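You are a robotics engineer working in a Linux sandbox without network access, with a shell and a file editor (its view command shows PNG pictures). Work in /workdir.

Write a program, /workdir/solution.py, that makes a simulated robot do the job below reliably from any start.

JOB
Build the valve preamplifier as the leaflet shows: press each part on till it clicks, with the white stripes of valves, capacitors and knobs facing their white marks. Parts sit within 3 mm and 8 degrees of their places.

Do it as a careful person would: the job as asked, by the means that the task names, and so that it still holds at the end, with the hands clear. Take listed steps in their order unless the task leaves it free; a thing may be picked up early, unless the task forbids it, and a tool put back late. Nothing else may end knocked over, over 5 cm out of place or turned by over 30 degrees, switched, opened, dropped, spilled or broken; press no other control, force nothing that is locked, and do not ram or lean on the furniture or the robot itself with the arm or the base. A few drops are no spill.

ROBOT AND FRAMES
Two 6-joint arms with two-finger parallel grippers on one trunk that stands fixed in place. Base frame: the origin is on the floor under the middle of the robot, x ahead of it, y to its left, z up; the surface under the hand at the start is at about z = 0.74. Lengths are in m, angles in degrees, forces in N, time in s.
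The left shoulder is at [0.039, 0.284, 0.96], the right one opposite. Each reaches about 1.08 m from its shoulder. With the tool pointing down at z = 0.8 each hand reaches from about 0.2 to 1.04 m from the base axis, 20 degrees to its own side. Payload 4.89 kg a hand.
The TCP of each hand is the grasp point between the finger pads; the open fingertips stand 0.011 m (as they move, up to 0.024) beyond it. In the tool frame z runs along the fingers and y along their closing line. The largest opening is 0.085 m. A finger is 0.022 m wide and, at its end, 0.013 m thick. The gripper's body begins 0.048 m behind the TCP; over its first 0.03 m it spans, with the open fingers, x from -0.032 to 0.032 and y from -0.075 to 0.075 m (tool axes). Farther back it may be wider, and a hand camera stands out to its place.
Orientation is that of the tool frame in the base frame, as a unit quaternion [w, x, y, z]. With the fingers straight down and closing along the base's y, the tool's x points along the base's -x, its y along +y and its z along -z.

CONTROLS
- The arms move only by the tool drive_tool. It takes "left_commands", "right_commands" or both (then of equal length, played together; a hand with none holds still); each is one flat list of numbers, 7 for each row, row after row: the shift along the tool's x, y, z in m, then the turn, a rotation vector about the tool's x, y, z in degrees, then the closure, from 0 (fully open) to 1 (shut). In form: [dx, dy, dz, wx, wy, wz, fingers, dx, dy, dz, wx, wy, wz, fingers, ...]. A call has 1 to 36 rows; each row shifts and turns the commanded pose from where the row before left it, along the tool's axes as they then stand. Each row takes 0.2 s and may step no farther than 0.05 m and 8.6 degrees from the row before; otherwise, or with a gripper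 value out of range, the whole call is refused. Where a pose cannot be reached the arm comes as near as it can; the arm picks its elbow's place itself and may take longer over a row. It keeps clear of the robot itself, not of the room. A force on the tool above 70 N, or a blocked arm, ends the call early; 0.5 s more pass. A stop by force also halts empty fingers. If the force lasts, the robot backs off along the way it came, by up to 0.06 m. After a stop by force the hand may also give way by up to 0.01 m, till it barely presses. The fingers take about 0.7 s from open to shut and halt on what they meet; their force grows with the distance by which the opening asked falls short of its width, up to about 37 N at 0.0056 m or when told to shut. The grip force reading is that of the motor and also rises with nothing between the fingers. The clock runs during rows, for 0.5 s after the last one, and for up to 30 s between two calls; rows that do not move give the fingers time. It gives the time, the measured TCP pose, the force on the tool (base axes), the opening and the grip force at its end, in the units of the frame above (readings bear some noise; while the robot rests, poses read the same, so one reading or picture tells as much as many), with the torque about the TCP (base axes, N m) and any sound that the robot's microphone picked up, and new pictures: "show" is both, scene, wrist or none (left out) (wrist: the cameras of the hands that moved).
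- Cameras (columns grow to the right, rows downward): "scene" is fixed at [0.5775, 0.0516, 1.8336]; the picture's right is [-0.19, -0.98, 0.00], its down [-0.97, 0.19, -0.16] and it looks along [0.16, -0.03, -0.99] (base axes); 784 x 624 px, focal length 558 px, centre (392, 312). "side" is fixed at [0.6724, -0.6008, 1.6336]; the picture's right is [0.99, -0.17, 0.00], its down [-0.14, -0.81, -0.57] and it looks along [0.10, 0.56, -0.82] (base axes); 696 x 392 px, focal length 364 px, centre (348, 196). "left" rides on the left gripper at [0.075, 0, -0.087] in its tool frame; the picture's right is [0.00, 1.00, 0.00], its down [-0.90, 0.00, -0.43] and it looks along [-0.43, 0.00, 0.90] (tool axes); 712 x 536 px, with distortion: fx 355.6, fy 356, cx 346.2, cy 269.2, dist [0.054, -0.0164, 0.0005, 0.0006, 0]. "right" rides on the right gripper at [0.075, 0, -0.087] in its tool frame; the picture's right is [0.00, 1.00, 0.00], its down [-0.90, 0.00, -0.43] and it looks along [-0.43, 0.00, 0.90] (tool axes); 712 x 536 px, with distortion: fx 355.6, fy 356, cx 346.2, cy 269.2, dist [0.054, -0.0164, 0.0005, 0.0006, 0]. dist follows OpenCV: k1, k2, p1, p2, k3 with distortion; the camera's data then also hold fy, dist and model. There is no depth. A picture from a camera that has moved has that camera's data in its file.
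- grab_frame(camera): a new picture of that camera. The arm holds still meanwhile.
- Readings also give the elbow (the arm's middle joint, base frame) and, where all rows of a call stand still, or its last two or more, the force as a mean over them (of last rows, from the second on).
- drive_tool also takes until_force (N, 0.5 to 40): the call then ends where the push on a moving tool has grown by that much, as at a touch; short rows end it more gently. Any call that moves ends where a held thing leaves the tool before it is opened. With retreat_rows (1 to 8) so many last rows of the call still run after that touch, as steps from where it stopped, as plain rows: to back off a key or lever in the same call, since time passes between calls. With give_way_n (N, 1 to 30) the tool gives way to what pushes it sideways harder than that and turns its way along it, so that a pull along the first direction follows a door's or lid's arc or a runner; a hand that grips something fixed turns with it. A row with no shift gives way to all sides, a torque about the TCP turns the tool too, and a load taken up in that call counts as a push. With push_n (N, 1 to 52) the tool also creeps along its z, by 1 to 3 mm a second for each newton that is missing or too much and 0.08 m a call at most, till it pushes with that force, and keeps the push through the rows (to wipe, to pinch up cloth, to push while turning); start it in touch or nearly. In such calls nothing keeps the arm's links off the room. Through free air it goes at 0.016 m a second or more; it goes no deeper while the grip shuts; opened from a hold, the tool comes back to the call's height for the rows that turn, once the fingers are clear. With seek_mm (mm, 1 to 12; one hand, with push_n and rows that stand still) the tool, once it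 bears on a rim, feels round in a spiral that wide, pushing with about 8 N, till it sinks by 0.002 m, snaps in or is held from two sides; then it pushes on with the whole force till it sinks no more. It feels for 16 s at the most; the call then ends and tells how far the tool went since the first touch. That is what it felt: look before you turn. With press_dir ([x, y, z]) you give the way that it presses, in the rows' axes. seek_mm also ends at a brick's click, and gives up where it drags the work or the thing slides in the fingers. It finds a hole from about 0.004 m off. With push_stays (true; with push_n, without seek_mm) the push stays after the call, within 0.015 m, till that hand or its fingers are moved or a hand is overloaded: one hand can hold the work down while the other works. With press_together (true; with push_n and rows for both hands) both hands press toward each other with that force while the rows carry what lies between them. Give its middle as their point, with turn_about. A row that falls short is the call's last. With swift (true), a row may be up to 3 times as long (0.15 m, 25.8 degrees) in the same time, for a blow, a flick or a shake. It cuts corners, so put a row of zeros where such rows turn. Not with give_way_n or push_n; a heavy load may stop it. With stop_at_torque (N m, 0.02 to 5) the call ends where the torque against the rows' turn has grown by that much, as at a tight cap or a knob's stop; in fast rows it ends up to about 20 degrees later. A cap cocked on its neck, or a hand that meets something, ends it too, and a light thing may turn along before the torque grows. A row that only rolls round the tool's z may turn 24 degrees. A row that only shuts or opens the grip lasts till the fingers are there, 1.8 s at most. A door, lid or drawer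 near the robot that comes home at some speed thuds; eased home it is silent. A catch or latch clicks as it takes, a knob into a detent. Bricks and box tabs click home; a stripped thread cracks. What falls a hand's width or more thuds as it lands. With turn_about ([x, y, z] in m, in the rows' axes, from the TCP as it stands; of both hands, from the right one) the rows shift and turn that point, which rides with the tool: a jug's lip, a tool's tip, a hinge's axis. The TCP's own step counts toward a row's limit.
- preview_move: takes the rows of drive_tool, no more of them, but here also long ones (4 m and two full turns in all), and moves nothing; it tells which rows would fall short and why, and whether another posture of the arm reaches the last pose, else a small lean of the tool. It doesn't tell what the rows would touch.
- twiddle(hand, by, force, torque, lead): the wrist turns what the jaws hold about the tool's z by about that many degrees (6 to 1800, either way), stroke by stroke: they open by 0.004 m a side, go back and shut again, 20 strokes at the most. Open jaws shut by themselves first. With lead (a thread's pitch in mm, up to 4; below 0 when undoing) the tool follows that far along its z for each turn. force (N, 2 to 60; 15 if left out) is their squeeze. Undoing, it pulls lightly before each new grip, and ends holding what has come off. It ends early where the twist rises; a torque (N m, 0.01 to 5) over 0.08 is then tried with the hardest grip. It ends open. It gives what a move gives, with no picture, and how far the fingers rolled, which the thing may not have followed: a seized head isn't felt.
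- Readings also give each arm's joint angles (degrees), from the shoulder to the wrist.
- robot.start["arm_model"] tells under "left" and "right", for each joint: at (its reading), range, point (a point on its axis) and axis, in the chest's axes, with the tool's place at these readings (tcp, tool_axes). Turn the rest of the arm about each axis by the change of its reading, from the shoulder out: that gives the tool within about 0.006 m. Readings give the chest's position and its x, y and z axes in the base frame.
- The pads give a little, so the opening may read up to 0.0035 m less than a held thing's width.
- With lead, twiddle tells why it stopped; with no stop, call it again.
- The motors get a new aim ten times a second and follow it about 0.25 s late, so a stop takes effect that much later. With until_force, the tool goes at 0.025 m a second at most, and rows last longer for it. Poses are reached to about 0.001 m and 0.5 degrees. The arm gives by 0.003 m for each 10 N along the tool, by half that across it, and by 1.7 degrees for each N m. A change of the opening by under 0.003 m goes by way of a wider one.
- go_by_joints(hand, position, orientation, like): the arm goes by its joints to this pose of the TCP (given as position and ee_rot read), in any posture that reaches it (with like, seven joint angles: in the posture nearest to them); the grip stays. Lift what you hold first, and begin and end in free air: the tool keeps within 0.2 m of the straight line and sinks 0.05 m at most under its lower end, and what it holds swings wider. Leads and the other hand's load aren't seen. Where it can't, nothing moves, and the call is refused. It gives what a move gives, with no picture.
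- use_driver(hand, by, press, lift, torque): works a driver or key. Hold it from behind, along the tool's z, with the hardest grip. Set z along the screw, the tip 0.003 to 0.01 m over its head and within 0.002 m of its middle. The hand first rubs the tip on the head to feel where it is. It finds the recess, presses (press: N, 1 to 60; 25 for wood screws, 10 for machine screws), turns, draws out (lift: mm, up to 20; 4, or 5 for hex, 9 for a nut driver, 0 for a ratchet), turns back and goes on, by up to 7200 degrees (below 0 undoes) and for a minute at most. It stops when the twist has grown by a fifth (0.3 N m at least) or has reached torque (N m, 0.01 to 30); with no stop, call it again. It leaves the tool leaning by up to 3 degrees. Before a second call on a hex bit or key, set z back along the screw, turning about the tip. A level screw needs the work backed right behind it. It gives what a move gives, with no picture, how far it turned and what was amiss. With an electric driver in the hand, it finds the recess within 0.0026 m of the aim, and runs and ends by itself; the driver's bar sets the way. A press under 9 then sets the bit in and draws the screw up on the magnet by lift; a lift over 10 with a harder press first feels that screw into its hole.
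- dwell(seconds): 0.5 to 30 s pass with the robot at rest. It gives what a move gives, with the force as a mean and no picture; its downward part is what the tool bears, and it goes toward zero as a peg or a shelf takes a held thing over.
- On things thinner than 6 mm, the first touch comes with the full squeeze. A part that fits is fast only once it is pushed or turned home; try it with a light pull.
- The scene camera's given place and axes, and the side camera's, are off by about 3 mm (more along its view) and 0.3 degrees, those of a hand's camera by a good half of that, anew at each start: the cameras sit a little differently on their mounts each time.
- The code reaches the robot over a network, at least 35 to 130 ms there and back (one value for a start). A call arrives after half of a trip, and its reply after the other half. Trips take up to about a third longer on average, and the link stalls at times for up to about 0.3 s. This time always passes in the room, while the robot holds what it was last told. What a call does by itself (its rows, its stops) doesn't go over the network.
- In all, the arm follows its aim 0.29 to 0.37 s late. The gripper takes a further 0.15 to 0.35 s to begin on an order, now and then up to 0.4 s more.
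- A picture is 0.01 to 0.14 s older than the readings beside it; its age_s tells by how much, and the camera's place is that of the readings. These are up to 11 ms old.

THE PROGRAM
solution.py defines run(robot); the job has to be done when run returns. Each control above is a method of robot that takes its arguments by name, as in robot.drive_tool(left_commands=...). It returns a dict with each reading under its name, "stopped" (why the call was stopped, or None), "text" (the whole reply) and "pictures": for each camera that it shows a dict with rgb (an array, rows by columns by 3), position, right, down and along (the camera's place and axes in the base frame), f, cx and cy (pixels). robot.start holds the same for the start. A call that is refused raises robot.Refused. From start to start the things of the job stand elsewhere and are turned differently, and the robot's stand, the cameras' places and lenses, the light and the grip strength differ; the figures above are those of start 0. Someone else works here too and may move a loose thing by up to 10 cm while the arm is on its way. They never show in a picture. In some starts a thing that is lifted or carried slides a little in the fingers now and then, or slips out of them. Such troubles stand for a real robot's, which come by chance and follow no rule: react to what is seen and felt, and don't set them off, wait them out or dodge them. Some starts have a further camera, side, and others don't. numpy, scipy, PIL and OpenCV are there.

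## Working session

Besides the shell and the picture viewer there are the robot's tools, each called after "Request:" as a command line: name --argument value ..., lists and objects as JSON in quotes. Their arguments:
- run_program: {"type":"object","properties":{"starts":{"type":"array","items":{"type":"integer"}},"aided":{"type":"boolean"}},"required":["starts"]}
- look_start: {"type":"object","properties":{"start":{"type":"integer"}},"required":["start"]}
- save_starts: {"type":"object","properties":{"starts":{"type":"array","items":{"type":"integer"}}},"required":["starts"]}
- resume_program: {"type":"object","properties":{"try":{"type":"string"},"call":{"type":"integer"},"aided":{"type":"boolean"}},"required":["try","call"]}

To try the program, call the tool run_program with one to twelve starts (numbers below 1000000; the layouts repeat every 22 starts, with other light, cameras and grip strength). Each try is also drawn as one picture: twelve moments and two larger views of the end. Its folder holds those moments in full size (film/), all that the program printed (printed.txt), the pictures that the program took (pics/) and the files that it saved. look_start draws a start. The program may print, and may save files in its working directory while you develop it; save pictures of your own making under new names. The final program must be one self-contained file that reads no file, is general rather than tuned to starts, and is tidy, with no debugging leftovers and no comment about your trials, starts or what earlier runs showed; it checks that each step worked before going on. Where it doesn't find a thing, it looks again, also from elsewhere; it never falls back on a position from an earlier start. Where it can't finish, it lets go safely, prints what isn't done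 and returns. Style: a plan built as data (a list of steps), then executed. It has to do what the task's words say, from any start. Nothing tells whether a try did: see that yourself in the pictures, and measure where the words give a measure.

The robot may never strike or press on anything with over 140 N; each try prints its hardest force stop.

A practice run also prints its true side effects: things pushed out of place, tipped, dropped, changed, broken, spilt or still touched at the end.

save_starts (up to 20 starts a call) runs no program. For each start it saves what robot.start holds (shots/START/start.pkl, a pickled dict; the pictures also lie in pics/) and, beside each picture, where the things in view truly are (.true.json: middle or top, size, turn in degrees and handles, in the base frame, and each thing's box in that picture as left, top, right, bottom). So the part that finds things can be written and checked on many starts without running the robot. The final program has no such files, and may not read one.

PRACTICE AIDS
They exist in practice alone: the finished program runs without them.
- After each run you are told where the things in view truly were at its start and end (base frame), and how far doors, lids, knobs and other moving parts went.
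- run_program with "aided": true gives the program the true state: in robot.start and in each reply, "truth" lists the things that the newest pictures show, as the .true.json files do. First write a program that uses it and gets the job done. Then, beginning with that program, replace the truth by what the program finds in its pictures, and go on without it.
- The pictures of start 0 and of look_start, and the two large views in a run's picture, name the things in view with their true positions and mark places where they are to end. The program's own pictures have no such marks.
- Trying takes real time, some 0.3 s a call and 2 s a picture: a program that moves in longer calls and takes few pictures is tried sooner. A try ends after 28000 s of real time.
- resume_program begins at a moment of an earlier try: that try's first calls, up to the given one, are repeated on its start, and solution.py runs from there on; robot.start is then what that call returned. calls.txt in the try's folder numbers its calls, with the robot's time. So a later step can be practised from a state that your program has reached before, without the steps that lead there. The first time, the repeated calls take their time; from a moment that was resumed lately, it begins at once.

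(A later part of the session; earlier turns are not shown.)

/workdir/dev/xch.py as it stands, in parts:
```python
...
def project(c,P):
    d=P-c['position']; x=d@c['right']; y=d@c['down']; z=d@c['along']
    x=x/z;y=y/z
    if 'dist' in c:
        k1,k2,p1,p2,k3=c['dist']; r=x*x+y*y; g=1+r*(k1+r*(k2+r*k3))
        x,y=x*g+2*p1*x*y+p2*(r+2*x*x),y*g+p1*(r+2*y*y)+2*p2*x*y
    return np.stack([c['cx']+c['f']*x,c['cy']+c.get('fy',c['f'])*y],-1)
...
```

View /workdir/v/o.png

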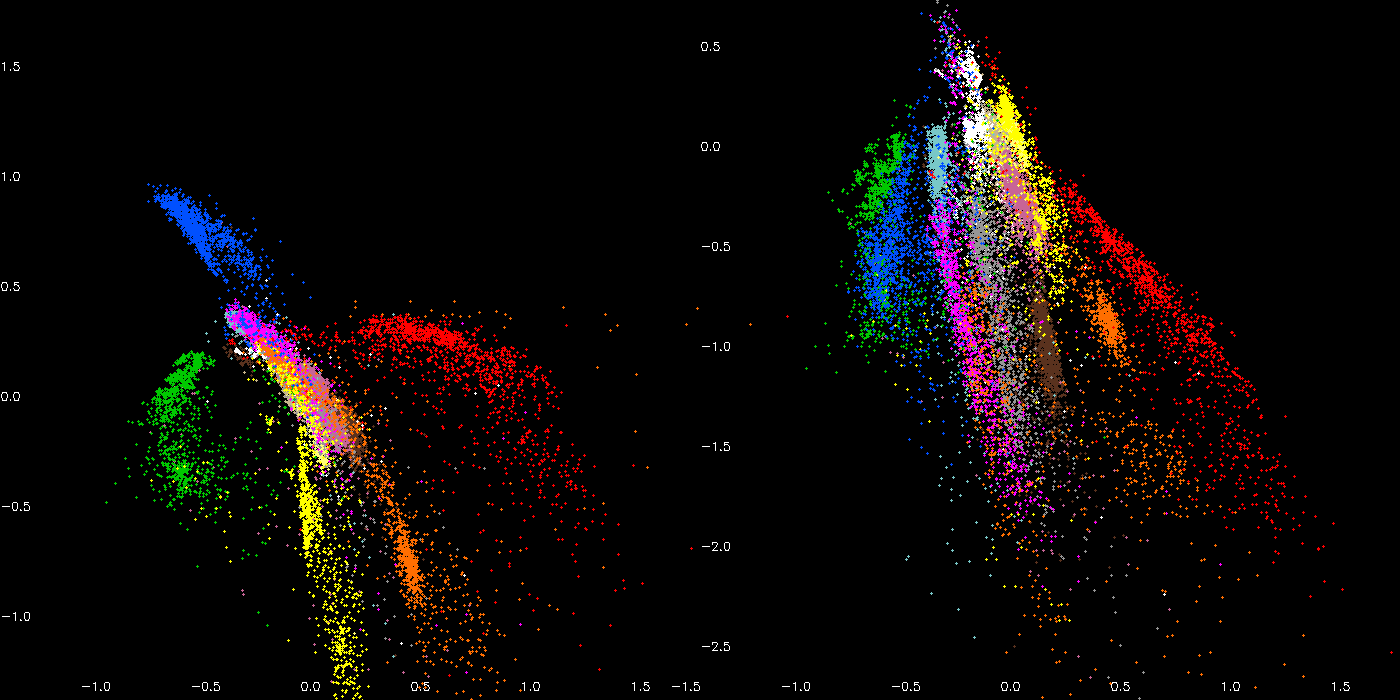

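```bash
mkdir -p /workdir/src; cd /workdir/src; cat > s1_head.py <<'E'
"""Builds the valve preamplifier as its leaflet shows.

PLAN lists the leaflet's steps. For each one the robot finds a loose part, looks at it
closely, plans a grip that suits both the part's place and its seat (by way of a resting
place where no single grip does), carries it over, presses it home and checks the result.

Poses are 4 x 4 matrices; lengths are in m, angles in degrees, forces in N. A part's frame
lies in the middle of its body's underside, with z up its axis and x toward its white stripe
or label. The chassis's frame lies on the table, with x to its right and y to its back.
"""
import itertools
from dataclasses import dataclass, field, replace
from functools import lru_cache

import cv2
import numpy as np
from scipy.optimize import least_squares
from scipy.spatial.transform import Rotation


# ------------------------------------------------------------------ the kit and the plan

@dataclass(frozen=True)
class Kind:
    name: str
    colour: str
    half: tuple            # half the body's size along x and y
    height: float
    pins: float = 0.0      # how far the pins stand out below the body
    entry: float = 0.0     # height over its seat at which it begins to engage
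    grips: tuple = ()      # (height on the axis, depth behind the fingertips, cost)
    is_round: bool = True
    is_marked: bool = True


VALVE = Kind('valve', 'dark', (0.015, 0.015), 0.070, 0.011, 0.011,
             ((0.017, 0.009, 0.0), (0.042, 0.015, 0.3), (0.030, 0.004, 1.5)))
SHIELD = Kind('shield', 'copper', (0.0218, 0.0218), 0.068, 0.0, 0.0135,
              ((0.054, 0.014, 0.0), (0.061, 0.008, 0.5), (0.034, 0.010, 1.5)), is_marked=False)
INPUT = Kind('green transformer', 'green', (0.0187, 0.0227), 0.058, 0.011, 0.011,
             ((0.037, 0.015, 0.0), (0.048, 0.010, 0.5), (0.029, 0.008, 1.0)), is_round=False)
OUTPUT = replace(INPUT, name='yellow transformer', colour='yellow')
CAPACITOR = Kind('capacitor', 'blue', (0.0132, 0.0132), 0.042, 0.011, 0.011,
                 ((0.026, 0.015, 0.0), (0.030, 0.008, 0.7), (0.024, 0.003, 1.5), (0.021, 0.0, 2.0)))
BLACK_KNOB = Kind('black knob', 'dark', (0.017, 0.017), 0.020, 0.0, 0.012,
                  ((0.014, 0.009, 0.0), (0.0165, 0.008, 0.3), (0.013, 0.002, 1.5)))
RED_KNOB = replace(BLACK_KNOB, name='red knob', colour='red', half=(0.013, 0.013))
KINDS = (CAPACITOR, INPUT, OUTPUT, RED_KNOB, SHIELD, BLACK_KNOB, VALVE)

CHASSIS = Kind('chassis', 'steel', (0.150, 0.090), 0.055, is_round=False)
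BOARD = Kind('board', 'teak', (0.138, 0.068), 0.016, is_round=False)
LEAFLET = Kind('leaflet', 'paper', (0.200, 0.150), 0.004, is_round=False)

DECK, SOCKET_TOP = CHASSIS.height, 0.0685
BACK_ROW, MIDDLE_ROW, FRONT_ROW = 0.0521, -0.0039, -0.0557
FRONT, BACK = -90.0, 90.0
BOARD_HOLES = ((-0.1052, 0.036, 0.009), (-0.0348, 0.036, 0.009), (0.0451, 0.036, 0.0145),
               (-0.1052, -0.036, 0.011), (-0.0348, -0.036, 0.011), (0.0355, -0.036, 0.011),
               (0.1085, -0.036, 0.0145))


@dataclass(frozen=True)
class Step:
    name: str
    kind: Kind
    seat: tuple            # where the part's frame ends, in the chassis's frame
    faces: float           # where its stripe or label then points
    after: str = ''        # a step that this one would make impossible


PLAN = [
    Step('valve V2', VALVE, (0.0, BACK_ROW, SOCKET_TOP), FRONT),
    Step('valve V1', VALVE, (-0.058, BACK_ROW, SOCKET_TOP), FRONT),
    Step('valve V3', VALVE, (0.058, BACK_ROW, SOCKET_TOP), FRONT),
    Step('shield V2', SHIELD, (0.0, BACK_ROW, DECK), FRONT, after='valve V2'),
    Step('shield V1', SHIELD, (-0.058, BACK_ROW, DECK), FRONT, after='valve V1'),
    Step('shield V3', SHIELD, (0.058, BACK_ROW, DECK), FRONT, after='valve V3'),
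    Step('transformer INPUT', INPUT, (-0.118, BACK_ROW, SOCKET_TOP), FRONT),
    Step('transformer OUTPUT', OUTPUT, (0.118, BACK_ROW, SOCKET_TOP), FRONT),
    Step('left capacitor', CAPACITOR, (-0.088, MIDDLE_ROW, SOCKET_TOP), FRONT),
    Step('right capacitor', CAPACITOR, (0.088, MIDDLE_ROW, SOCKET_TOP), FRONT),
    Step('knob BASS', RED_KNOB, (-0.040, FRONT_ROW, DECK + 0.002), BACK),
    Step('knob TREBLE', RED_KNOB, (0.040, FRONT_ROW, DECK + 0.002), BACK),
    Step('knob GAIN', BLACK_KNOB, (-0.112, FRONT_ROW, DECK + 0.002), BACK),
    Step('knob LEVEL', BLACK_KNOB, (0.112, FRONT_ROW, DECK + 0.002), BACK),
]

TABLE = 0.74
X, Y, Z = np.eye(3)


class Setback(Exception):
    """Something did not go as planned; the robot takes stock and tries again."""


E
cat > s2_geometry.py <<'E'
# ------------------------------------------------------------------ poses and solids

def turn(axis, degrees):
    """Rotation matrices about one axis, for one angle or for many."""
    angles = np.radians(np.asarray(degrees, float))
    flat = Rotation.from_rotvec(angles.reshape(-1, 1) * axis).as_matrix()
    return flat.reshape(angles.shape + (3, 3))


def pose_at(position, rotation=np.eye(3)):
    position, rotation = np.asarray(position, float), np.asarray(rotation, float)
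    pose = np.zeros(np.broadcast_shapes(position.shape[:-1], rotation.shape[:-2]) + (4, 4))
    pose[..., :3, :3], pose[..., :3, 3], pose[..., 3, 3] = rotation, position, 1.0
    return pose


def shifted(pose, offset):
    return pose_at(pose[..., :3, 3] + offset, pose[..., :3, :3])


def spun(pose, degrees):
    return pose @ pose_at(np.zeros(3), turn(Z, degrees))


def twisted(pose, twist, pivot):
    """The pose turned about a pivot by twist[3:] (radians) and shifted by twist[:3]."""
    rotation = Rotation.from_rotvec(twist[3:]).as_matrix()
    return pose_at(pivot + twist[:3] - rotation @ pivot, rotation) @ pose


def apply(pose, points):
    return np.asarray(points) @ pose[:3, :3].T + pose[:3, 3]


def local(pose, points):
    return (np.asarray(points) - pose[:3, 3]) @ pose[:3, :3]


def inverse(pose):
    return np.linalg.inv(pose)


def length(vectors):
    return np.sqrt(np.sum(np.square(vectors), axis=-1))


def unit(vectors):
    return vectors / (length(vectors)[..., None] + 1e-12)


def radial(degrees):
    angles = np.radians(np.asarray(degrees, float))
    return np.stack([np.cos(angles), np.sin(angles), np.zeros_like(angles)], axis=-1)


def bearing(vectors):
    return np.degrees(np.arctan2(vectors[..., 1], vectors[..., 0]))


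def wrapped(degrees):
    return (degrees + 180.0) % 360.0 - 180.0


def angle_between(a, b):
    return np.degrees(np.arccos(np.clip(np.sum(unit(a) * unit(b), axis=-1), -1.0, 1.0)))


def difference(a, b):
    """Distance and angle between two poses."""
    angle = Rotation.from_matrix(a[:3, :3].T @ b[:3, :3]).magnitude()
    return length(a[:3, 3] - b[:3, 3]), np.degrees(angle)


def ramp(value, low, high):
    return np.clip((value - low) / (high - low), 0.0, 1.0)


class Solid:
    """A box, or a cylinder along its z, from z = low to z = high in the given frame."""

    def __init__(self, frame, half, low, high, is_round=False):
        self.pose = frame @ pose_at([0.0, 0.0, (low + high) / 2])
        self.half = np.array([*half, (high - low) / 2])
        self.is_round = is_round
        self.centre = self.pose[:3, 3]
        self.extent = np.abs(self.pose[:3, :3]) @ self.half

    def distance(self, points):
        inner = np.abs(local(self.pose, points))
        over = inner - self.half
        if self.is_round:
            over = np.stack([length(inner[..., :2]) - self.half[0], over[..., 2]], axis=-1)
        return length(np.maximum(over, 0.0)) + np.minimum(over.max(axis=-1), 0.0)

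    def hides(self, eye, points):
        """Which points lie behind this solid, seen from the eye."""
        start = local(self.pose, eye)
        way = local(self.pose, points) - start + 1e-12
        near, far = (-self.half - start) / way, (self.half - start) / way
        enter, leave = np.minimum(near, far), np.maximum(near, far)
        if self.is_round:
            a, b = np.sum(way[..., :2] ** 2, axis=-1), way[..., :2] @ start[:2]
            root = np.sqrt(np.maximum(b * b - a * (start[:2] @ start[:2] - self.half[0] ** 2), 0.0))
            enter[..., :2], leave[..., :2] = ((-b - root) / a)[..., None], ((-b + root) / a)[..., None]
        enter, leave = enter.max(axis=-1), leave.min(axis=-1)
        return (enter < leave) & (leave > 0.0) & (enter < 1.0 - 0.002 / length(way))

    def corners(self):
        return apply(self.pose, np.array(list(itertools.product((-1, 1), repeat=3))) * self.half)

    def skin(self, spacing):
        """Points spread over the surface."""
        ticks = [np.linspace(-1, 1, int(np.ceil(2 * half / spacing)) + 1) for half in self.half]
        grid = np.array(list(itertools.product(*ticks)))
        grid = grid[np.abs(grid).max(axis=1) == 1]
        if self.is_round:
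            grid[:, :2] = unit(grid[:, :2]) * np.abs(grid[:, :2]).max(axis=1, keepdims=True)
        return apply(self.pose, grid * self.half)


@dataclass(eq=False)
class Thing:
    kind: Kind
    pose: np.ndarray
    seen_from: float = np.inf      # distance of the look that gave the pose
    knows_top: bool = False        # which end is its top
    knows_face: bool = False       # which way its stripe or label points
    blank_sides: list = field(default_factory=list)   # directions from which no stripe showed
    setbacks: int = 0

    @property
    def centre(self):
        return apply(self.pose, [0.0, 0.0, self.kind.height / 2])

    @property
    def is_upright(self):
        return self.pose[2, 2] > 0.98

    def solids(self):
        kind = self.kind
        solids = [Solid(self.pose, kind.half, 0.0, kind.height, kind.is_round)]
        if kind.pins:
            solids.append(Solid(self.pose, (0.008, 0.008), -kind.pins, 0.0, True))
        if kind is CHASSIS:
            halves = {VALVE: (0.0195, 0.0195), INPUT: (0.023, 0.017), OUTPUT: (0.023, 0.017),
                      CAPACITOR: (0.0135, 0.0135), RED_KNOB: (0.004, 0.004), BLACK_KNOB: (0.004, 0.004)}
            solids += [Solid(self.pose @ pose_at([*step.seat[:2], 0.0]), halves[step.kind], DECK,
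                             SOCKET_TOP, step.kind.is_round) for step in PLAN if step.kind in halves]
        return solids


def solids_of(things):
    return [solid for thing in things for solid in thing.solids()]


def clearance(points, radii, solids, enough=0.03):
    """For each set of balls (sets x balls x 3), its least distance to the table and the solids."""
    gaps = np.minimum(points[..., 2] - radii - TABLE, enough)
    low, high = (points - radii[:, None]).min(axis=(0, 1)), (points + radii[:, None]).max(axis=(0, 1))
    reach = radii + enough
    x, y, z = (np.ascontiguousarray(points[..., axis]) for axis in range(3))
    for solid in solids:
        centre, extent = solid.centre, solid.extent
        if np.any(centre + extent + enough < low) or np.any(centre - extent - enough > high):
            continue
        near = np.nonzero((z < centre[2] + extent[2] + reach) & (np.abs(x - centre[0]) < extent[0] + reach)
                          & (np.abs(y - centre[1]) < extent[1] + reach))
        gaps[near] = np.minimum(gaps[near], solid.distance(points[near]) - radii[near[1]])
    return gaps.min(axis=1)


# ------------------------------------------------------------------ the arms and the grippers

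SIDES = {'left': 1.0, 'right': -1.0}
UPPER_ARM, FOREARM, WRIST, FLANGE, SIDESTEP = 0.425, 0.392, 0.100, 0.242, 0.134
JOINT_LOW = np.array([-100.0, -60.0, 12.0, -40.0, 22.0, -170.0])
JOINT_HIGH = np.array([70.0, 100.0, 150.0, 255.0, 158.0, 170.0])
FULL_OPENING = 0.0853
CAMERA_SEAT, CAMERA_AXIS = np.array([0.075, 0.0, -0.087]), np.array([-0.4307, 0.0, 0.9025])
DOWNWARD = np.diag([1.0, -1.0, -1.0])


def shoulder(hand):
    return np.array([0.06, 0.42 * SIDES[hand], 0.96])


def forward_kinematics(hand, joints):
    """Tool poses for sets of six joint angles, and the corners of the arm from the elbow out."""
    side, joints = SIDES[hand], np.asarray(joints, float)
    swing, lift, bend, pitch, sway, roll = np.moveaxis(joints, -1, 0)
    ahead, across = radial(-side * swing), radial(90.0 - side * swing)

    def mix(degrees, first, second):
        angles = np.radians(degrees)[..., None]
        return np.cos(angles) * first + np.sin(angles) * second

    elbow = shoulder(hand) + UPPER_ARM * mix(lift, Z, ahead)
    forearm_end = elbow + FOREARM * mix(lift + bend, Z, ahead)
    link = mix(lift + bend - pitch + 90.0, Z, ahead)
    knee = forearm_end - side * SIDESTEP * across
    wrist = knee + WRIST * link
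    along = mix(sway, -side * across, np.cross(across, link))
    sideways = mix(-side * roll, -link, np.cross(link, along))
    rotation = np.stack([sideways, np.cross(along, sideways), along], axis=-1)
    return pose_at(wrist + FLANGE * along, rotation), np.stack([elbow, forearm_end, knee, wrist], axis=-2)


def inverse_kinematics(hand, poses):
    """Joint angles with the elbow up and the wrist unflipped; out of reach, the elbow's is zero."""
    side, along = SIDES[hand], poses[..., :3, 2]
    wrist = poses[..., :3, 3] - FLANGE * along - shoulder(hand)
    heading = bearing(wrist) + np.degrees(np.arcsin(np.clip(side * SIDESTEP / length(wrist[..., :2]), -1, 1)))
    ahead, across = radial(heading), radial(heading + 90.0)
    link = unit(np.cross(along, across))
    end = wrist - WRIST * link
    out, up = np.sum(end * ahead, axis=-1), end[..., 2]
    cosine = (out ** 2 + up ** 2 - UPPER_ARM ** 2 - FOREARM ** 2) / (2 * UPPER_ARM * FOREARM)
    bend = np.arccos(np.clip(cosine, -1.0, 1.0))
    lift = np.arctan2(out, up) - np.arctan2(FOREARM * np.sin(bend), UPPER_ARM + FOREARM * np.cos(bend))
    pitch = lift + bend - np.arctan2(-link[..., 2], np.sum(link * ahead, axis=-1))
    sway = np.radians(angle_between(along, -side * across))
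    sideways = poses[..., :3, 0]
    roll = -side * np.arctan2(np.sum(sideways * np.cross(link, along), axis=-1), -np.sum(sideways * link, axis=-1))
    return np.degrees(np.stack([-side * np.radians(heading), lift, bend, pitch, sway, roll], axis=-1))


def within_limits(joints):
    return np.all((joints >= JOINT_LOW) & (joints <= JOINT_HIGH), axis=-1)


def fingertip(width):
    """How far the fingertips stand beyond the tool's centre at this opening."""
    return np.sqrt(0.057 ** 2 - (width / 2 - 0.0065) ** 2) - 0.033


def finger_solids(tool, width, tip):
    """Pad, back, knuckle, horn and inner link of both fingers."""
    solids = []
    for side in (-1.0, 1.0):
        for half_x, inner, outer, low, high in ((0.011, 0.0, 0.007, -0.0375, 0.0),
                                                (0.0075, 0.007, 0.0145, -0.038, -0.006),
                                                (0.0165, 0.001, 0.015, -0.051, -0.035),
                                                (0.014, 0.015, 0.033, -0.060, -0.043)):
            frame = tool @ pose_at([0.0, side * (width + inner + outer) / 2, tip])
            solids.append(Solid(frame, (half_x, (outer - inner) / 2), low, high))
        root, end = np.array([0.0, side * 0.014, -0.080]), np.array([0.0, side * (width / 2 + 0.007), tip - 0.047])
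        along = unit(end - root)
        frame = tool @ pose_at(root, np.stack([X, np.cross(along, X), along], axis=1))
        solids.append(Solid(frame, (0.0195, 0.0065), 0.0, length(end - root)))
    return solids


@lru_cache(maxsize=None)
def hand_balls(width, tip):
    """Balls that outline the gripper and its camera, in the tool's frame: centres and radii."""
    fingers = finger_solids(np.eye(4), width, tip)
    skin = np.vstack([solid.skin(0.008 if index % 5 < 2 else 0.015) for index, solid in enumerate(fingers)])
    skin = skin[np.min([solid.distance(skin) for solid in fingers], axis=0) > -0.001]
    balls = [(*point, 0.0) for point in skin]
    for side in (-1.0, 1.0):
        balls += [(x, side * (0.070 - 0.0015 * n), -0.041 - 0.012 * n, 0.008)
                  for x in (-0.005, 0.005) for n in range(5)]
        balls += [(x, side * y, -0.060, 0.012) for x in (-0.010, 0.010) for y in (0.006, 0.018)]
        balls += [(x, side * 0.022, -0.080, 0.022) for x in (-0.012, 0.012)]
        balls += [(-0.043, side * 0.004, z, 0.017) for z in (-0.096, -0.112)]
    balls += [(0.0, 0.0, z, 0.041) for z in np.arange(-0.115, -0.29, -0.025)]
    balls += [(0.082, 0.0, -0.101, 0.023), (0.055, 0.0, -0.117, 0.012)]
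    balls = np.array(balls)
    return balls[:, :3], balls[:, 3]


def arm_balls(hand, joints):
    """Balls along the forearm and the wrist, in the base frame: centres and radii."""
    corners = forward_kinematics(hand, joints)[1]
    shares = [(0, share) for share in np.linspace(0.0, 1.0, 7)] + [(1, -0.3), (1, 0.5), (1, 1.0), (2, -0.3), (2, 1.1)]
    centres = [corners[..., n, :] * (1 - share) + corners[..., n + 1, :] * share for n, share in shares]
    return np.stack(centres, axis=-2), np.full(len(shares), 0.055)


def robot_balls(hand, tools, joints, width, tip=None):
    """Balls round the whole arm for each of the tool poses."""
    centres, radii = hand_balls(round(width, 3), round(fingertip(width) if tip is None else tip, 4))
    arm_centres, arm_radii = arm_balls(hand, joints)
    centres = centres @ np.swapaxes(tools[:, :3, :3], 1, 2) + tools[:, None, :3, 3]
    return np.concatenate([centres, arm_centres], axis=1), np.concatenate([radii, arm_radii])


E
cat > s3_vision.py <<'E'
# ------------------------------------------------------------------ pictures

def is_neutral_dark(red, blue, light):
    return (ramp(-light, 0.28, 0.55) * ramp(-red, -0.30, -0.15) * ramp(blue, -0.45, -0.25)
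            * ramp(-blue, -0.55, -0.42) * ramp(red + 0.9 * blue, -0.35, -0.2))


# How like a colour a pixel is, from its log ratios red/green and blue/green and its log
# brightness, each taken against the table's wood.
COLOURS = {
    'blue': lambda red, blue, light: ramp(blue, 0.40, 0.54),
    'green': lambda red, blue, light: ramp(-red - 0.9 * blue, 0.12, 0.26) * ramp(-red, 0.15, 0.3),
    'red': lambda red, blue, light: ramp(red + blue, 0.22, 0.4) * ramp(red, 0.1, 0.25),
    'yellow': lambda red, blue, light: (ramp(-blue - 1.5 * red, 0.1, 0.28) * ramp(-blue, 0.1, 0.25)
                                        * ramp(red, -0.2, -0.1) * ramp(light, -1.5, -1.1)),
    'copper': lambda red, blue, light: ramp(red + 0.12 * blue, 0.17, 0.27) * ramp(-red - blue, -0.25, -0.1),
    'dark': is_neutral_dark,
    'steel': lambda red, blue, light: ramp(blue, 0.22, 0.29) * ramp(-blue, -0.55, -0.45) * ramp(light, -0.7, -0.45),
    'paper': lambda red, blue, light: ramp(blue, 0.09, 0.15) * ramp(-red, 0.02, 0.07) * ramp(light, -0.3, -0.12),
    'teak': lambda red, blue, light: ramp(red + 0.6 * blue, 0.035, 0.075) * ramp(-red, -0.35, -0.25),
    'wood': lambda red, blue, light: ramp(-np.hypot(red, blue), -0.22, -0.12) * ramp(light, -0.65, -0.45),
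}


def wood_colour(rgb):
    """The table's colour in a picture (logs of r, g, b) and the share of the picture that shows it."""
    logs = np.log(rgb[::3, ::3].reshape(-1, 3) + 4.0)
    red, blue = logs[:, 0] - logs[:, 1], logs[:, 2] - logs[:, 1]
    wood = (red > 0.12) & (red < 0.42) & (blue > -0.62) & (blue < -0.26) & (logs[:, 1] > np.log(90.0))
    return (np.median(logs[wood], axis=0) if wood.any() else np.log([190.0, 142.0, 96.0])), wood.mean()


class View:
    """One picture and its camera. 'mount' corrects the camera's given pose, in its own axes."""

    def __init__(self, picture, mount=np.zeros(6), wood=None):
        self.rgb = np.asarray(picture['rgb'], np.float32)
        self.size = np.array(self.rgb.shape[1::-1])
        axes = np.stack([picture['right'], picture['down'], picture['along']], axis=1)
        self.given_pose = pose_at(picture['position'], axes)
        self.focal = np.array([picture['f'], picture.get('fy', picture['f'])])
        self.middle = np.array([picture['cx'], picture['cy']]) - 0.5
        self.distortion = np.array(picture.get('dist', np.zeros(5)), float)
        self.wood = wood_colour(self.rgb)[0] if wood is None else wood
        self.screens = []                                   # solids of the robot that block the sight
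        self.usable = np.ones(self.rgb.shape[:2], np.float32)
        self.maps = {}
        self.remount(mount)

    def remount(self, mount):
        self.pose = self.given_pose @ pose_at(mount[:3], Rotation.from_rotvec(mount[3:]).as_matrix())
        self.eye = self.pose[:3, 3]

    def project(self, points):
        inner = local(self.pose, points)
        depth = np.maximum(inner[..., 2], 1e-3)
        x, y = np.clip(inner[..., 0] / depth, -1.6, 1.6), np.clip(inner[..., 1] / depth, -1.6, 1.6)
        k1, k2, p1, p2, k3 = self.distortion
        square = x * x + y * y
        gain = 1 + square * (k1 + square * (k2 + square * k3))
        return self.middle + self.focal * np.stack([x * gain + 2 * p1 * x * y + p2 * (square + 2 * x * x),
                                                    y * gain + 2 * p2 * x * y + p1 * (square + 2 * y * y)], axis=-1)

    def on_level(self, pixels, height):
        """Where the rays through these pixels meet a level plane."""
        flat = (np.reshape(pixels, (-1, 1, 2)) - self.middle) / self.focal
        flat = cv2.undistortPoints(flat, np.eye(3), self.distortion).reshape(-1, 2)
        rays = np.c_[flat, np.ones(len(flat))] @ self.pose[:3, :3].T
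        points = self.eye + rays * ((height - self.eye[2]) / np.minimum(rays[:, 2], -1e-3))[:, None]
        return points.reshape(np.shape(pixels)[:-1] + (3,))

    def scale(self, point):
        """Pixels to the metre at a point."""
        return self.focal[0] / max(local(self.pose, point)[2], 0.03)

    def likeness(self, colour):
        if colour not in self.maps:
            logs = np.log(cv2.GaussianBlur(self.rgb, (0, 0), 0.6) + 4.0) - self.wood.astype(np.float32)
            red, green, blue = np.moveaxis(logs, -1, 0)
            self.maps[colour] = COLOURS[colour](red - green, blue - green, green).astype(np.float32)
        return self.maps[colour]

    def slopes(self):
        """The picture's gradients along columns and rows, as shares of its local brightness."""
        if 'slopes' not in self.maps:
            smooth = cv2.GaussianBlur(self.rgb, (0, 0), 0.8)
            level = 8.0 * (cv2.GaussianBlur(self.rgb.mean(axis=2), (0, 0), 2.0)[..., None] + 30.0)
            self.maps['slopes'] = [cv2.Sobel(smooth, cv2.CV_32F, *order) / level for order in ((1, 0), (0, 1))]
        return self.maps['slopes']

    def edge_strength(self, pixels, normals):
        along_x, along_y = (sample(slope, pixels) for slope in self.slopes())
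        return length(along_x * normals[..., :1] + along_y * normals[..., 1:])

    def sees(self, points, solids=()):
        pixels = self.project(points)
        seen = np.all((pixels > 3) & (pixels < self.size - 4), axis=-1) & (sample(self.usable, pixels) > 0.5)
        middle = points.reshape(-1, 3).mean(axis=0)
        spread, way = length(points - middle).max(), unit(middle - self.eye)
        for solid in (*self.screens, *solids):
            if length(np.cross(solid.centre - self.eye, way)) < spread + length(solid.half):
                seen &= ~solid.hides(self.eye, points)
        return seen

    def blot(self, mask, points, margin=0):
        """Clears the mask where the hull of these points shows."""
        hull = cv2.convexHull(self.project(points).round().astype(np.int32))
        cv2.fillConvexPoly(mask, hull, 0)
        if margin:
            cv2.polylines(mask, [hull], True, 0, 2 * int(np.ceil(margin)))


def sample(image, pixels):
    """The image's values at pixel positions, in an array of any shape."""
    flat = np.asarray(pixels, np.float32).reshape(-1, 2)
    grid = np.resize(flat, (len(flat) // 1024 + 1, 1024, 2)) if len(flat) else np.zeros((1, 1, 2), np.float32)
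    values = cv2.remap(image, grid, None, cv2.INTER_LINEAR, borderMode=cv2.BORDER_REPLICATE)
    return values.reshape((-1,) + image.shape[2:])[:len(flat)].reshape(np.shape(pixels)[:-1] + image.shape[2:])


def square_grid(reach, step):
    ticks = np.arange(-int(reach / step), int(reach / step) + 1) * step
    return np.stack(np.meshgrid(ticks, ticks), axis=-1)


# ------------------------------------------------------------------ the outlines of things

RING = radial(np.arange(0.0, 360.0, 7.5))
VALVE_BASE, VALVE_GLASS = 0.021, 0.014


def rim_edges(eye, radius, height, is_end_seen, centre=np.zeros(3)):
    """A cylinder's rim as rows of: point, tangent, outward direction, whether it is on the silhouette."""
    facing = RING @ (eye - centre) > radius
    rows = np.c_[centre + RING * radius + height * Z, np.cross(Z, RING), RING, facing != is_end_seen]
    return rows[facing | is_end_seen]


def flank_edges(eye, radius, low, high):
    spread = np.degrees(np.arccos(min(radius / length(eye[:2] + 1e-9), 1.0)))
    heights = np.arange(low + 0.002, high - 0.001, 0.002) if spread > 20.0 else []
    return np.reshape([np.r_[outward * radius + height * Z, Z, outward, 1.0]
                       for outward in radial(bearing(eye) + np.array([-spread, spread])) for height in heights], (-1, 10))


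def box_edges(eye, half, height, rounding, spacing):
    half, middle, rows = np.array([*half, height / 2]), height / 2 * Z, []
    for along, first, second in ((0, 1, 2), (1, 2, 0), (2, 0, 1)):
        for signs in itertools.product((-1, 1), repeat=2):
            normals = np.eye(3)[[first, second]] * np.array(signs)[:, None]
            seen = normals @ (eye - middle) > half[[first, second]]
            if seen.any():
                tangent, corner = np.eye(3)[along], middle + normals.sum(axis=0) * (half - rounding)
                outward = unit(np.cross(tangent, eye - corner)) if not seen.all() else unit(normals.sum(axis=0))
                outward = outward * np.sign(outward @ normals.sum(axis=0))
                offsets = np.linspace(-1, 1, int(2 * half[along] / spacing) + 1) * (half[along] - 0.003)
                rows += [np.r_[corner + outward * rounding + offset * tangent, tangent, outward, not seen.all()]
                         for offset in offsets]
    return np.reshape(rows, (-1, 10))


def valve_edges(eye):
    dome = (VALVE.height - VALVE_GLASS) * Z
    way, distance = unit(eye - dome), length(eye - dome)
    first = unit(np.cross(way, Z + 1e-3 * X))
    outward = RING[:, :1] * first + RING[:, 1:2] * np.cross(way, first)
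    sine = VALVE_GLASS / distance
    points = dome + VALVE_GLASS * (sine * way + np.sqrt(1 - sine ** 2) * outward)
    crown = np.c_[points, np.cross(way, outward), outward, np.ones(len(RING))][points[:, 2] > dome[2]]
    collar = rim_edges(eye, VALVE.half[0], VALVE_BASE, False)
    collar[:, 9] = 0.0
    body = np.vstack([rim_edges(eye, VALVE.half[0], 0.0, eye[2] < 0.0), collar,
                      flank_edges(eye, VALVE.half[0], 0.0, VALVE_BASE),
                      flank_edges(eye, VALVE_GLASS, VALVE_BASE, dome[2])[::2]])
    behind = (length(np.cross(dome - eye, unit(body[:, :3] - eye))) < VALVE_GLASS - 0.0005) & (eye[2] > dome[2])
    return np.vstack([crown, body[~behind]])


def edges_of(kind, eye):
    """The edges that a thing shows to an eye, in its own frame."""
    if kind is VALVE:
        return valve_edges(eye)
    if kind is BOARD:
        return np.vstack([box_edges(eye, kind.half, kind.height, 0.0, 0.008)]
                         + [rim_edges(eye, radius, kind.height, True, np.array([x, y, 0.0]))[::2] * np.r_[np.ones(9), 0]
                            for x, y, radius in BOARD_HOLES])
    if not kind.is_round:
        return box_edges(eye, kind.half, kind.height, 0.0015, 0.003 if kind.pins else 0.01)
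    radius = kind.half[0]
    return np.vstack([rim_edges(eye, radius, 0.0, eye[2] < 0.0), flank_edges(eye, radius, 0.0, kind.height),
                      rim_edges(eye, radius, kind.height, eye[2] > kind.height)])


class Outline:
    """The edges of a thing at a pose that a view shows."""

    def __init__(self, view, kind, pose, solids=()):
        rows = edges_of(kind, local(pose, view.eye))
        points = apply(pose, rows[:, :3])
        seen = view.sees(points, solids)
        self.share = seen.mean()
        rows, self.points = rows[seen], points[seen]
        self.pixels = view.project(self.points)
        tangent = unit(view.project(self.points + 1e-4 * rows[:, 3:6] @ pose[:3, :3].T) - self.pixels)
        self.normals = tangent[:, ::-1] * [1.0, -1.0]
        middle = apply(pose, [0.0, 0.0, kind.height / 2])
        self.normals *= np.where(np.sum(self.normals * (self.pixels - view.project(middle)), axis=1) < 0, -1, 1)[:, None]
        self.outer = rows[:, 9] > 0.5
        self.span = 2 * min(*kind.half, 0.02) * view.scale(middle)


def match(view, kind, outline, shifts=np.zeros((1, 2))):
    """How well an outline, shifted in the picture, lies on edges and round the thing's colour (0 to 1)."""
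    if outline.outer.sum() < 8:
        return np.zeros(len(shifts))
    pixels = outline.pixels + shifts[:, None]
    edge = ramp(view.edge_strength(pixels, outline.normals), 0.008, 0.05).mean(axis=1)
    likeness, normals = view.likeness(kind.colour), outline.normals[outline.outer]
    if kind is SHIELD:
        likeness = view.maps.setdefault('tube', np.maximum(likeness, 0.5 * view.likeness('dark')))
    near, deep, outside = (sample(likeness, pixels[:, outline.outer] + normals * offset).mean(axis=1)
                           for offset in (-max(0.08 * outline.span, 1.2), -0.3 * outline.span, max(0.1 * outline.span, 2.0)))
    return 0.45 * edge + 0.55 * np.maximum(0.6 * near + 0.4 * deep - 0.7 * outside, 0.0)


def search(view, kind, pose, reach, solids=()):
    """The best level shift of a pose within a reach, with its match."""
    outline = Outline(view, kind, pose, solids)
    if outline.share < 0.3:
        return 0.0, pose
    middle = apply(pose, [0.0, 0.0, kind.height / 2])
    reach = reach * view.scale(middle)
    shifts = square_grid(reach, max(reach / 7.0, 1.0)).reshape(-1, 2)
    scores = match(view, kind, outline, shifts)
    best = np.argmax(scores)
    return scores[best], shifted(pose, view.on_level(view.project(middle) + shifts[best], middle[2]) - middle)


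LEVEL_FREEDOM = np.diag([0.005, 0.005, 0.0, 0.0, 0.0, 0.1])
FULL_FREEDOM = np.diag([0.005, 0.005, 0.004, 0.15, 0.15, 0.15])


def snap_to_edges(view, kind, pose, freedom, solids=(), ranges=(4.0, 3.0, 2.0, 1.5, 1.5)):
    """Moves a pose till its outline lies on the picture's edges.

    The columns of 'freedom' are the twists that it may make, each of a likely size.
    """
    start, pivot, amounts = pose, apply(pose, [0.0, 0.0, kind.height / 2]), np.zeros(freedom.shape[1])
    for reach in ranges:
        outline = Outline(view, kind, pose, solids)
        if len(outline.points) < 12:
            break
        offsets, normals = np.arange(-reach - 0.5, reach + 0.6, 0.25), outline.normals[:, None]
        strength = view.edge_strength(outline.pixels[:, None] + offsets[:, None] * normals, normals)
        is_peak = (strength[:, 1:-1] >= strength[:, :-2]) & (strength[:, 1:-1] > strength[:, 2:])
        merit = is_peak * np.sqrt(strength[:, 1:-1]) * np.exp(-0.5 * (offsets[1:-1] / reach) ** 2)
        peak = merit.argmax(axis=1) + 1
        around = np.take_along_axis(strength, np.clip(peak[:, None] + np.arange(-4, 5), 0, len(offsets) - 1), axis=1)
        bulk = np.maximum(around - 0.8 * around[:, 4:5], 1e-9)
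        misses = offsets[peak] + 0.25 * (bulk @ np.arange(-4, 5)) / bulk.sum(axis=1)
        trust = is_peak.any(axis=1) * ramp(around[:, 4], 0.008, 0.05) * np.where(outline.outer, 1.0, 0.5)
        motions = freedom[:3].T[:, None] + np.cross(freedom[3:].T[:, None], outline.points - pivot)
        jacobian = np.sum((view.project(outline.points + 0.01 * motions) - outline.pixels) * outline.normals, axis=-1).T * 100
        step = np.zeros_like(amounts)
        for _ in range(4):
            weights = trust / (1 + ((misses - jacobian @ step) / (0.3 * reach)) ** 2)
            step = np.linalg.solve(jacobian.T @ (jacobian * weights[:, None]) + np.eye(len(step)),
                                   jacobian.T @ (weights * misses) - amounts)
        amounts += step
        pose = twisted(start, freedom @ amounts, pivot)
    return match(view, kind, Outline(view, kind, pose, solids))[0], pose


# ------------------------------------------------------------------ stripes, labels and ends

def patch_likeness(view, kind, pose, centre, normal, half, solids):
    """How much a flat patch of a part shows the part's colour; None where it is not in sight."""
    across = unit(np.cross(normal, Z + 1e-3 * X))
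    grid = square_grid(half, half / 3).reshape(-1, 2)
    points = apply(pose, centre + grid[:, :1] * across + grid[:, 1:] * np.cross(normal, across))
    seen = view.sees(points, solids)
    facing = unit(local(pose, view.eye) - centre) @ normal
    if seen.mean() < 0.4 or facing < 0.15 or facing * view.scale(points[0]) < 330.0:
        return None
    return sample(view.likeness(kind.colour), view.project(points[seen])).mean()


def end_verdict(view, kind, pose, solids):
    """Whether the pose has the part's top at the right end: True, False or None."""
    if kind in (VALVE, SHIELD):
        return True
    if kind in (RED_KNOB, BLACK_KNOB):
        return None
    for centre, normal in ((kind.height * Z, Z), (0.0 * Z, -Z)):
        likeness = patch_likeness(view, kind, pose, centre, normal, 0.007, solids)
        if likeness is not None and abs(likeness - 0.5) > 0.15:
            is_coloured_end = (normal[2] < 0) if kind is CAPACITOR else (normal[2] > 0)
            return (likeness > 0.5) == is_coloured_end
    return None


def label_angle(view, kind, pose, solids):
    """By how much a transformer's pose must spin to face its label, or None."""
    for side in (1.0, -1.0):
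        likeness = patch_likeness(view, kind, pose, side * kind.half[0] * X + 0.031 * Z, side * X, 0.008, solids)
        if likeness is not None and abs(likeness - 0.65) > 0.15:
            return 0.0 if (likeness < 0.65) == (side > 0) else 180.0
    return None


def stripe_angle(view, kind, pose, solids):
    """By how much a round part's pose must spin to face its stripe, or None; and the blank directions."""
    radius, eye = kind.half[0], local(pose, view.eye)
    angles = np.arange(0.0, 360.0, 1.5)
    outward = radial(angles)[:, None, None]
    if kind in (RED_KNOB, BLACK_KNOB):
        stripe, tracks = 0.0025, [(np.linspace(0.4 * radius, radius - 0.0015, 8), np.full(8, kind.height + 0.0004), True)]
    else:
        top = VALVE_BASE if kind is VALVE else kind.height
        stripe, tracks = 0.0046, [(np.full(8, radius + 0.0003), np.linspace(0.003, top - 0.003, 8), False)]
    channel = view.rgb[..., 0 if kind is CAPACITOR else 1].copy()
    best, blank = None, np.zeros(len(angles), bool)
    for radii, heights, is_on_top in tracks:
        lateral = np.array([-0.5 * stripe - 0.0016, -0.25 * stripe, 0.0, 0.25 * stripe, 0.5 * stripe + 0.0016])
        around = radial(angles[:, None, None] + np.degrees(lateral / radii[:, None]))
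        points = around * radii[:, None, None] + heights[:, None, None] * Z
        facing = np.sum(unit(eye - points) * (Z if is_on_top else around), axis=-1)
        world = apply(pose, points)
        seen = np.all(view.sees(world, solids) & (facing > 0.12), axis=2)
        pixels = view.project(world)
        seen &= length(pixels[:, :, 3] - pixels[:, :, 1]) > 1.0
        values = np.log(sample(channel, pixels) + 12.0)
        contrast = values[..., 1:4].mean(axis=2) - values[..., [0, 4]].max(axis=2)
        count = seen.sum(axis=1)
        ordered = np.sort(np.where(seen, contrast, np.inf), axis=1)
        score = np.where(count >= 3, ordered[np.arange(len(angles)), count // 3], 0.0)
        blank |= (count >= 4) & (np.median(facing[..., 2], axis=1) > 0.3)
        peak = np.argmax(score)
        if score[peak] > 0.3:
            offsets = np.arange(-12, 13)
            weights = np.maximum(score[(peak + offsets) % len(angles)] - 0.3 * score[peak], 0.0)
            best = angles[peak] + 1.5 * (weights @ offsets) / weights.sum()
    return best, (radial(angles[blank]) @ pose[:3, :3].T if best is None else [])


E
```

```text
(no output)
```

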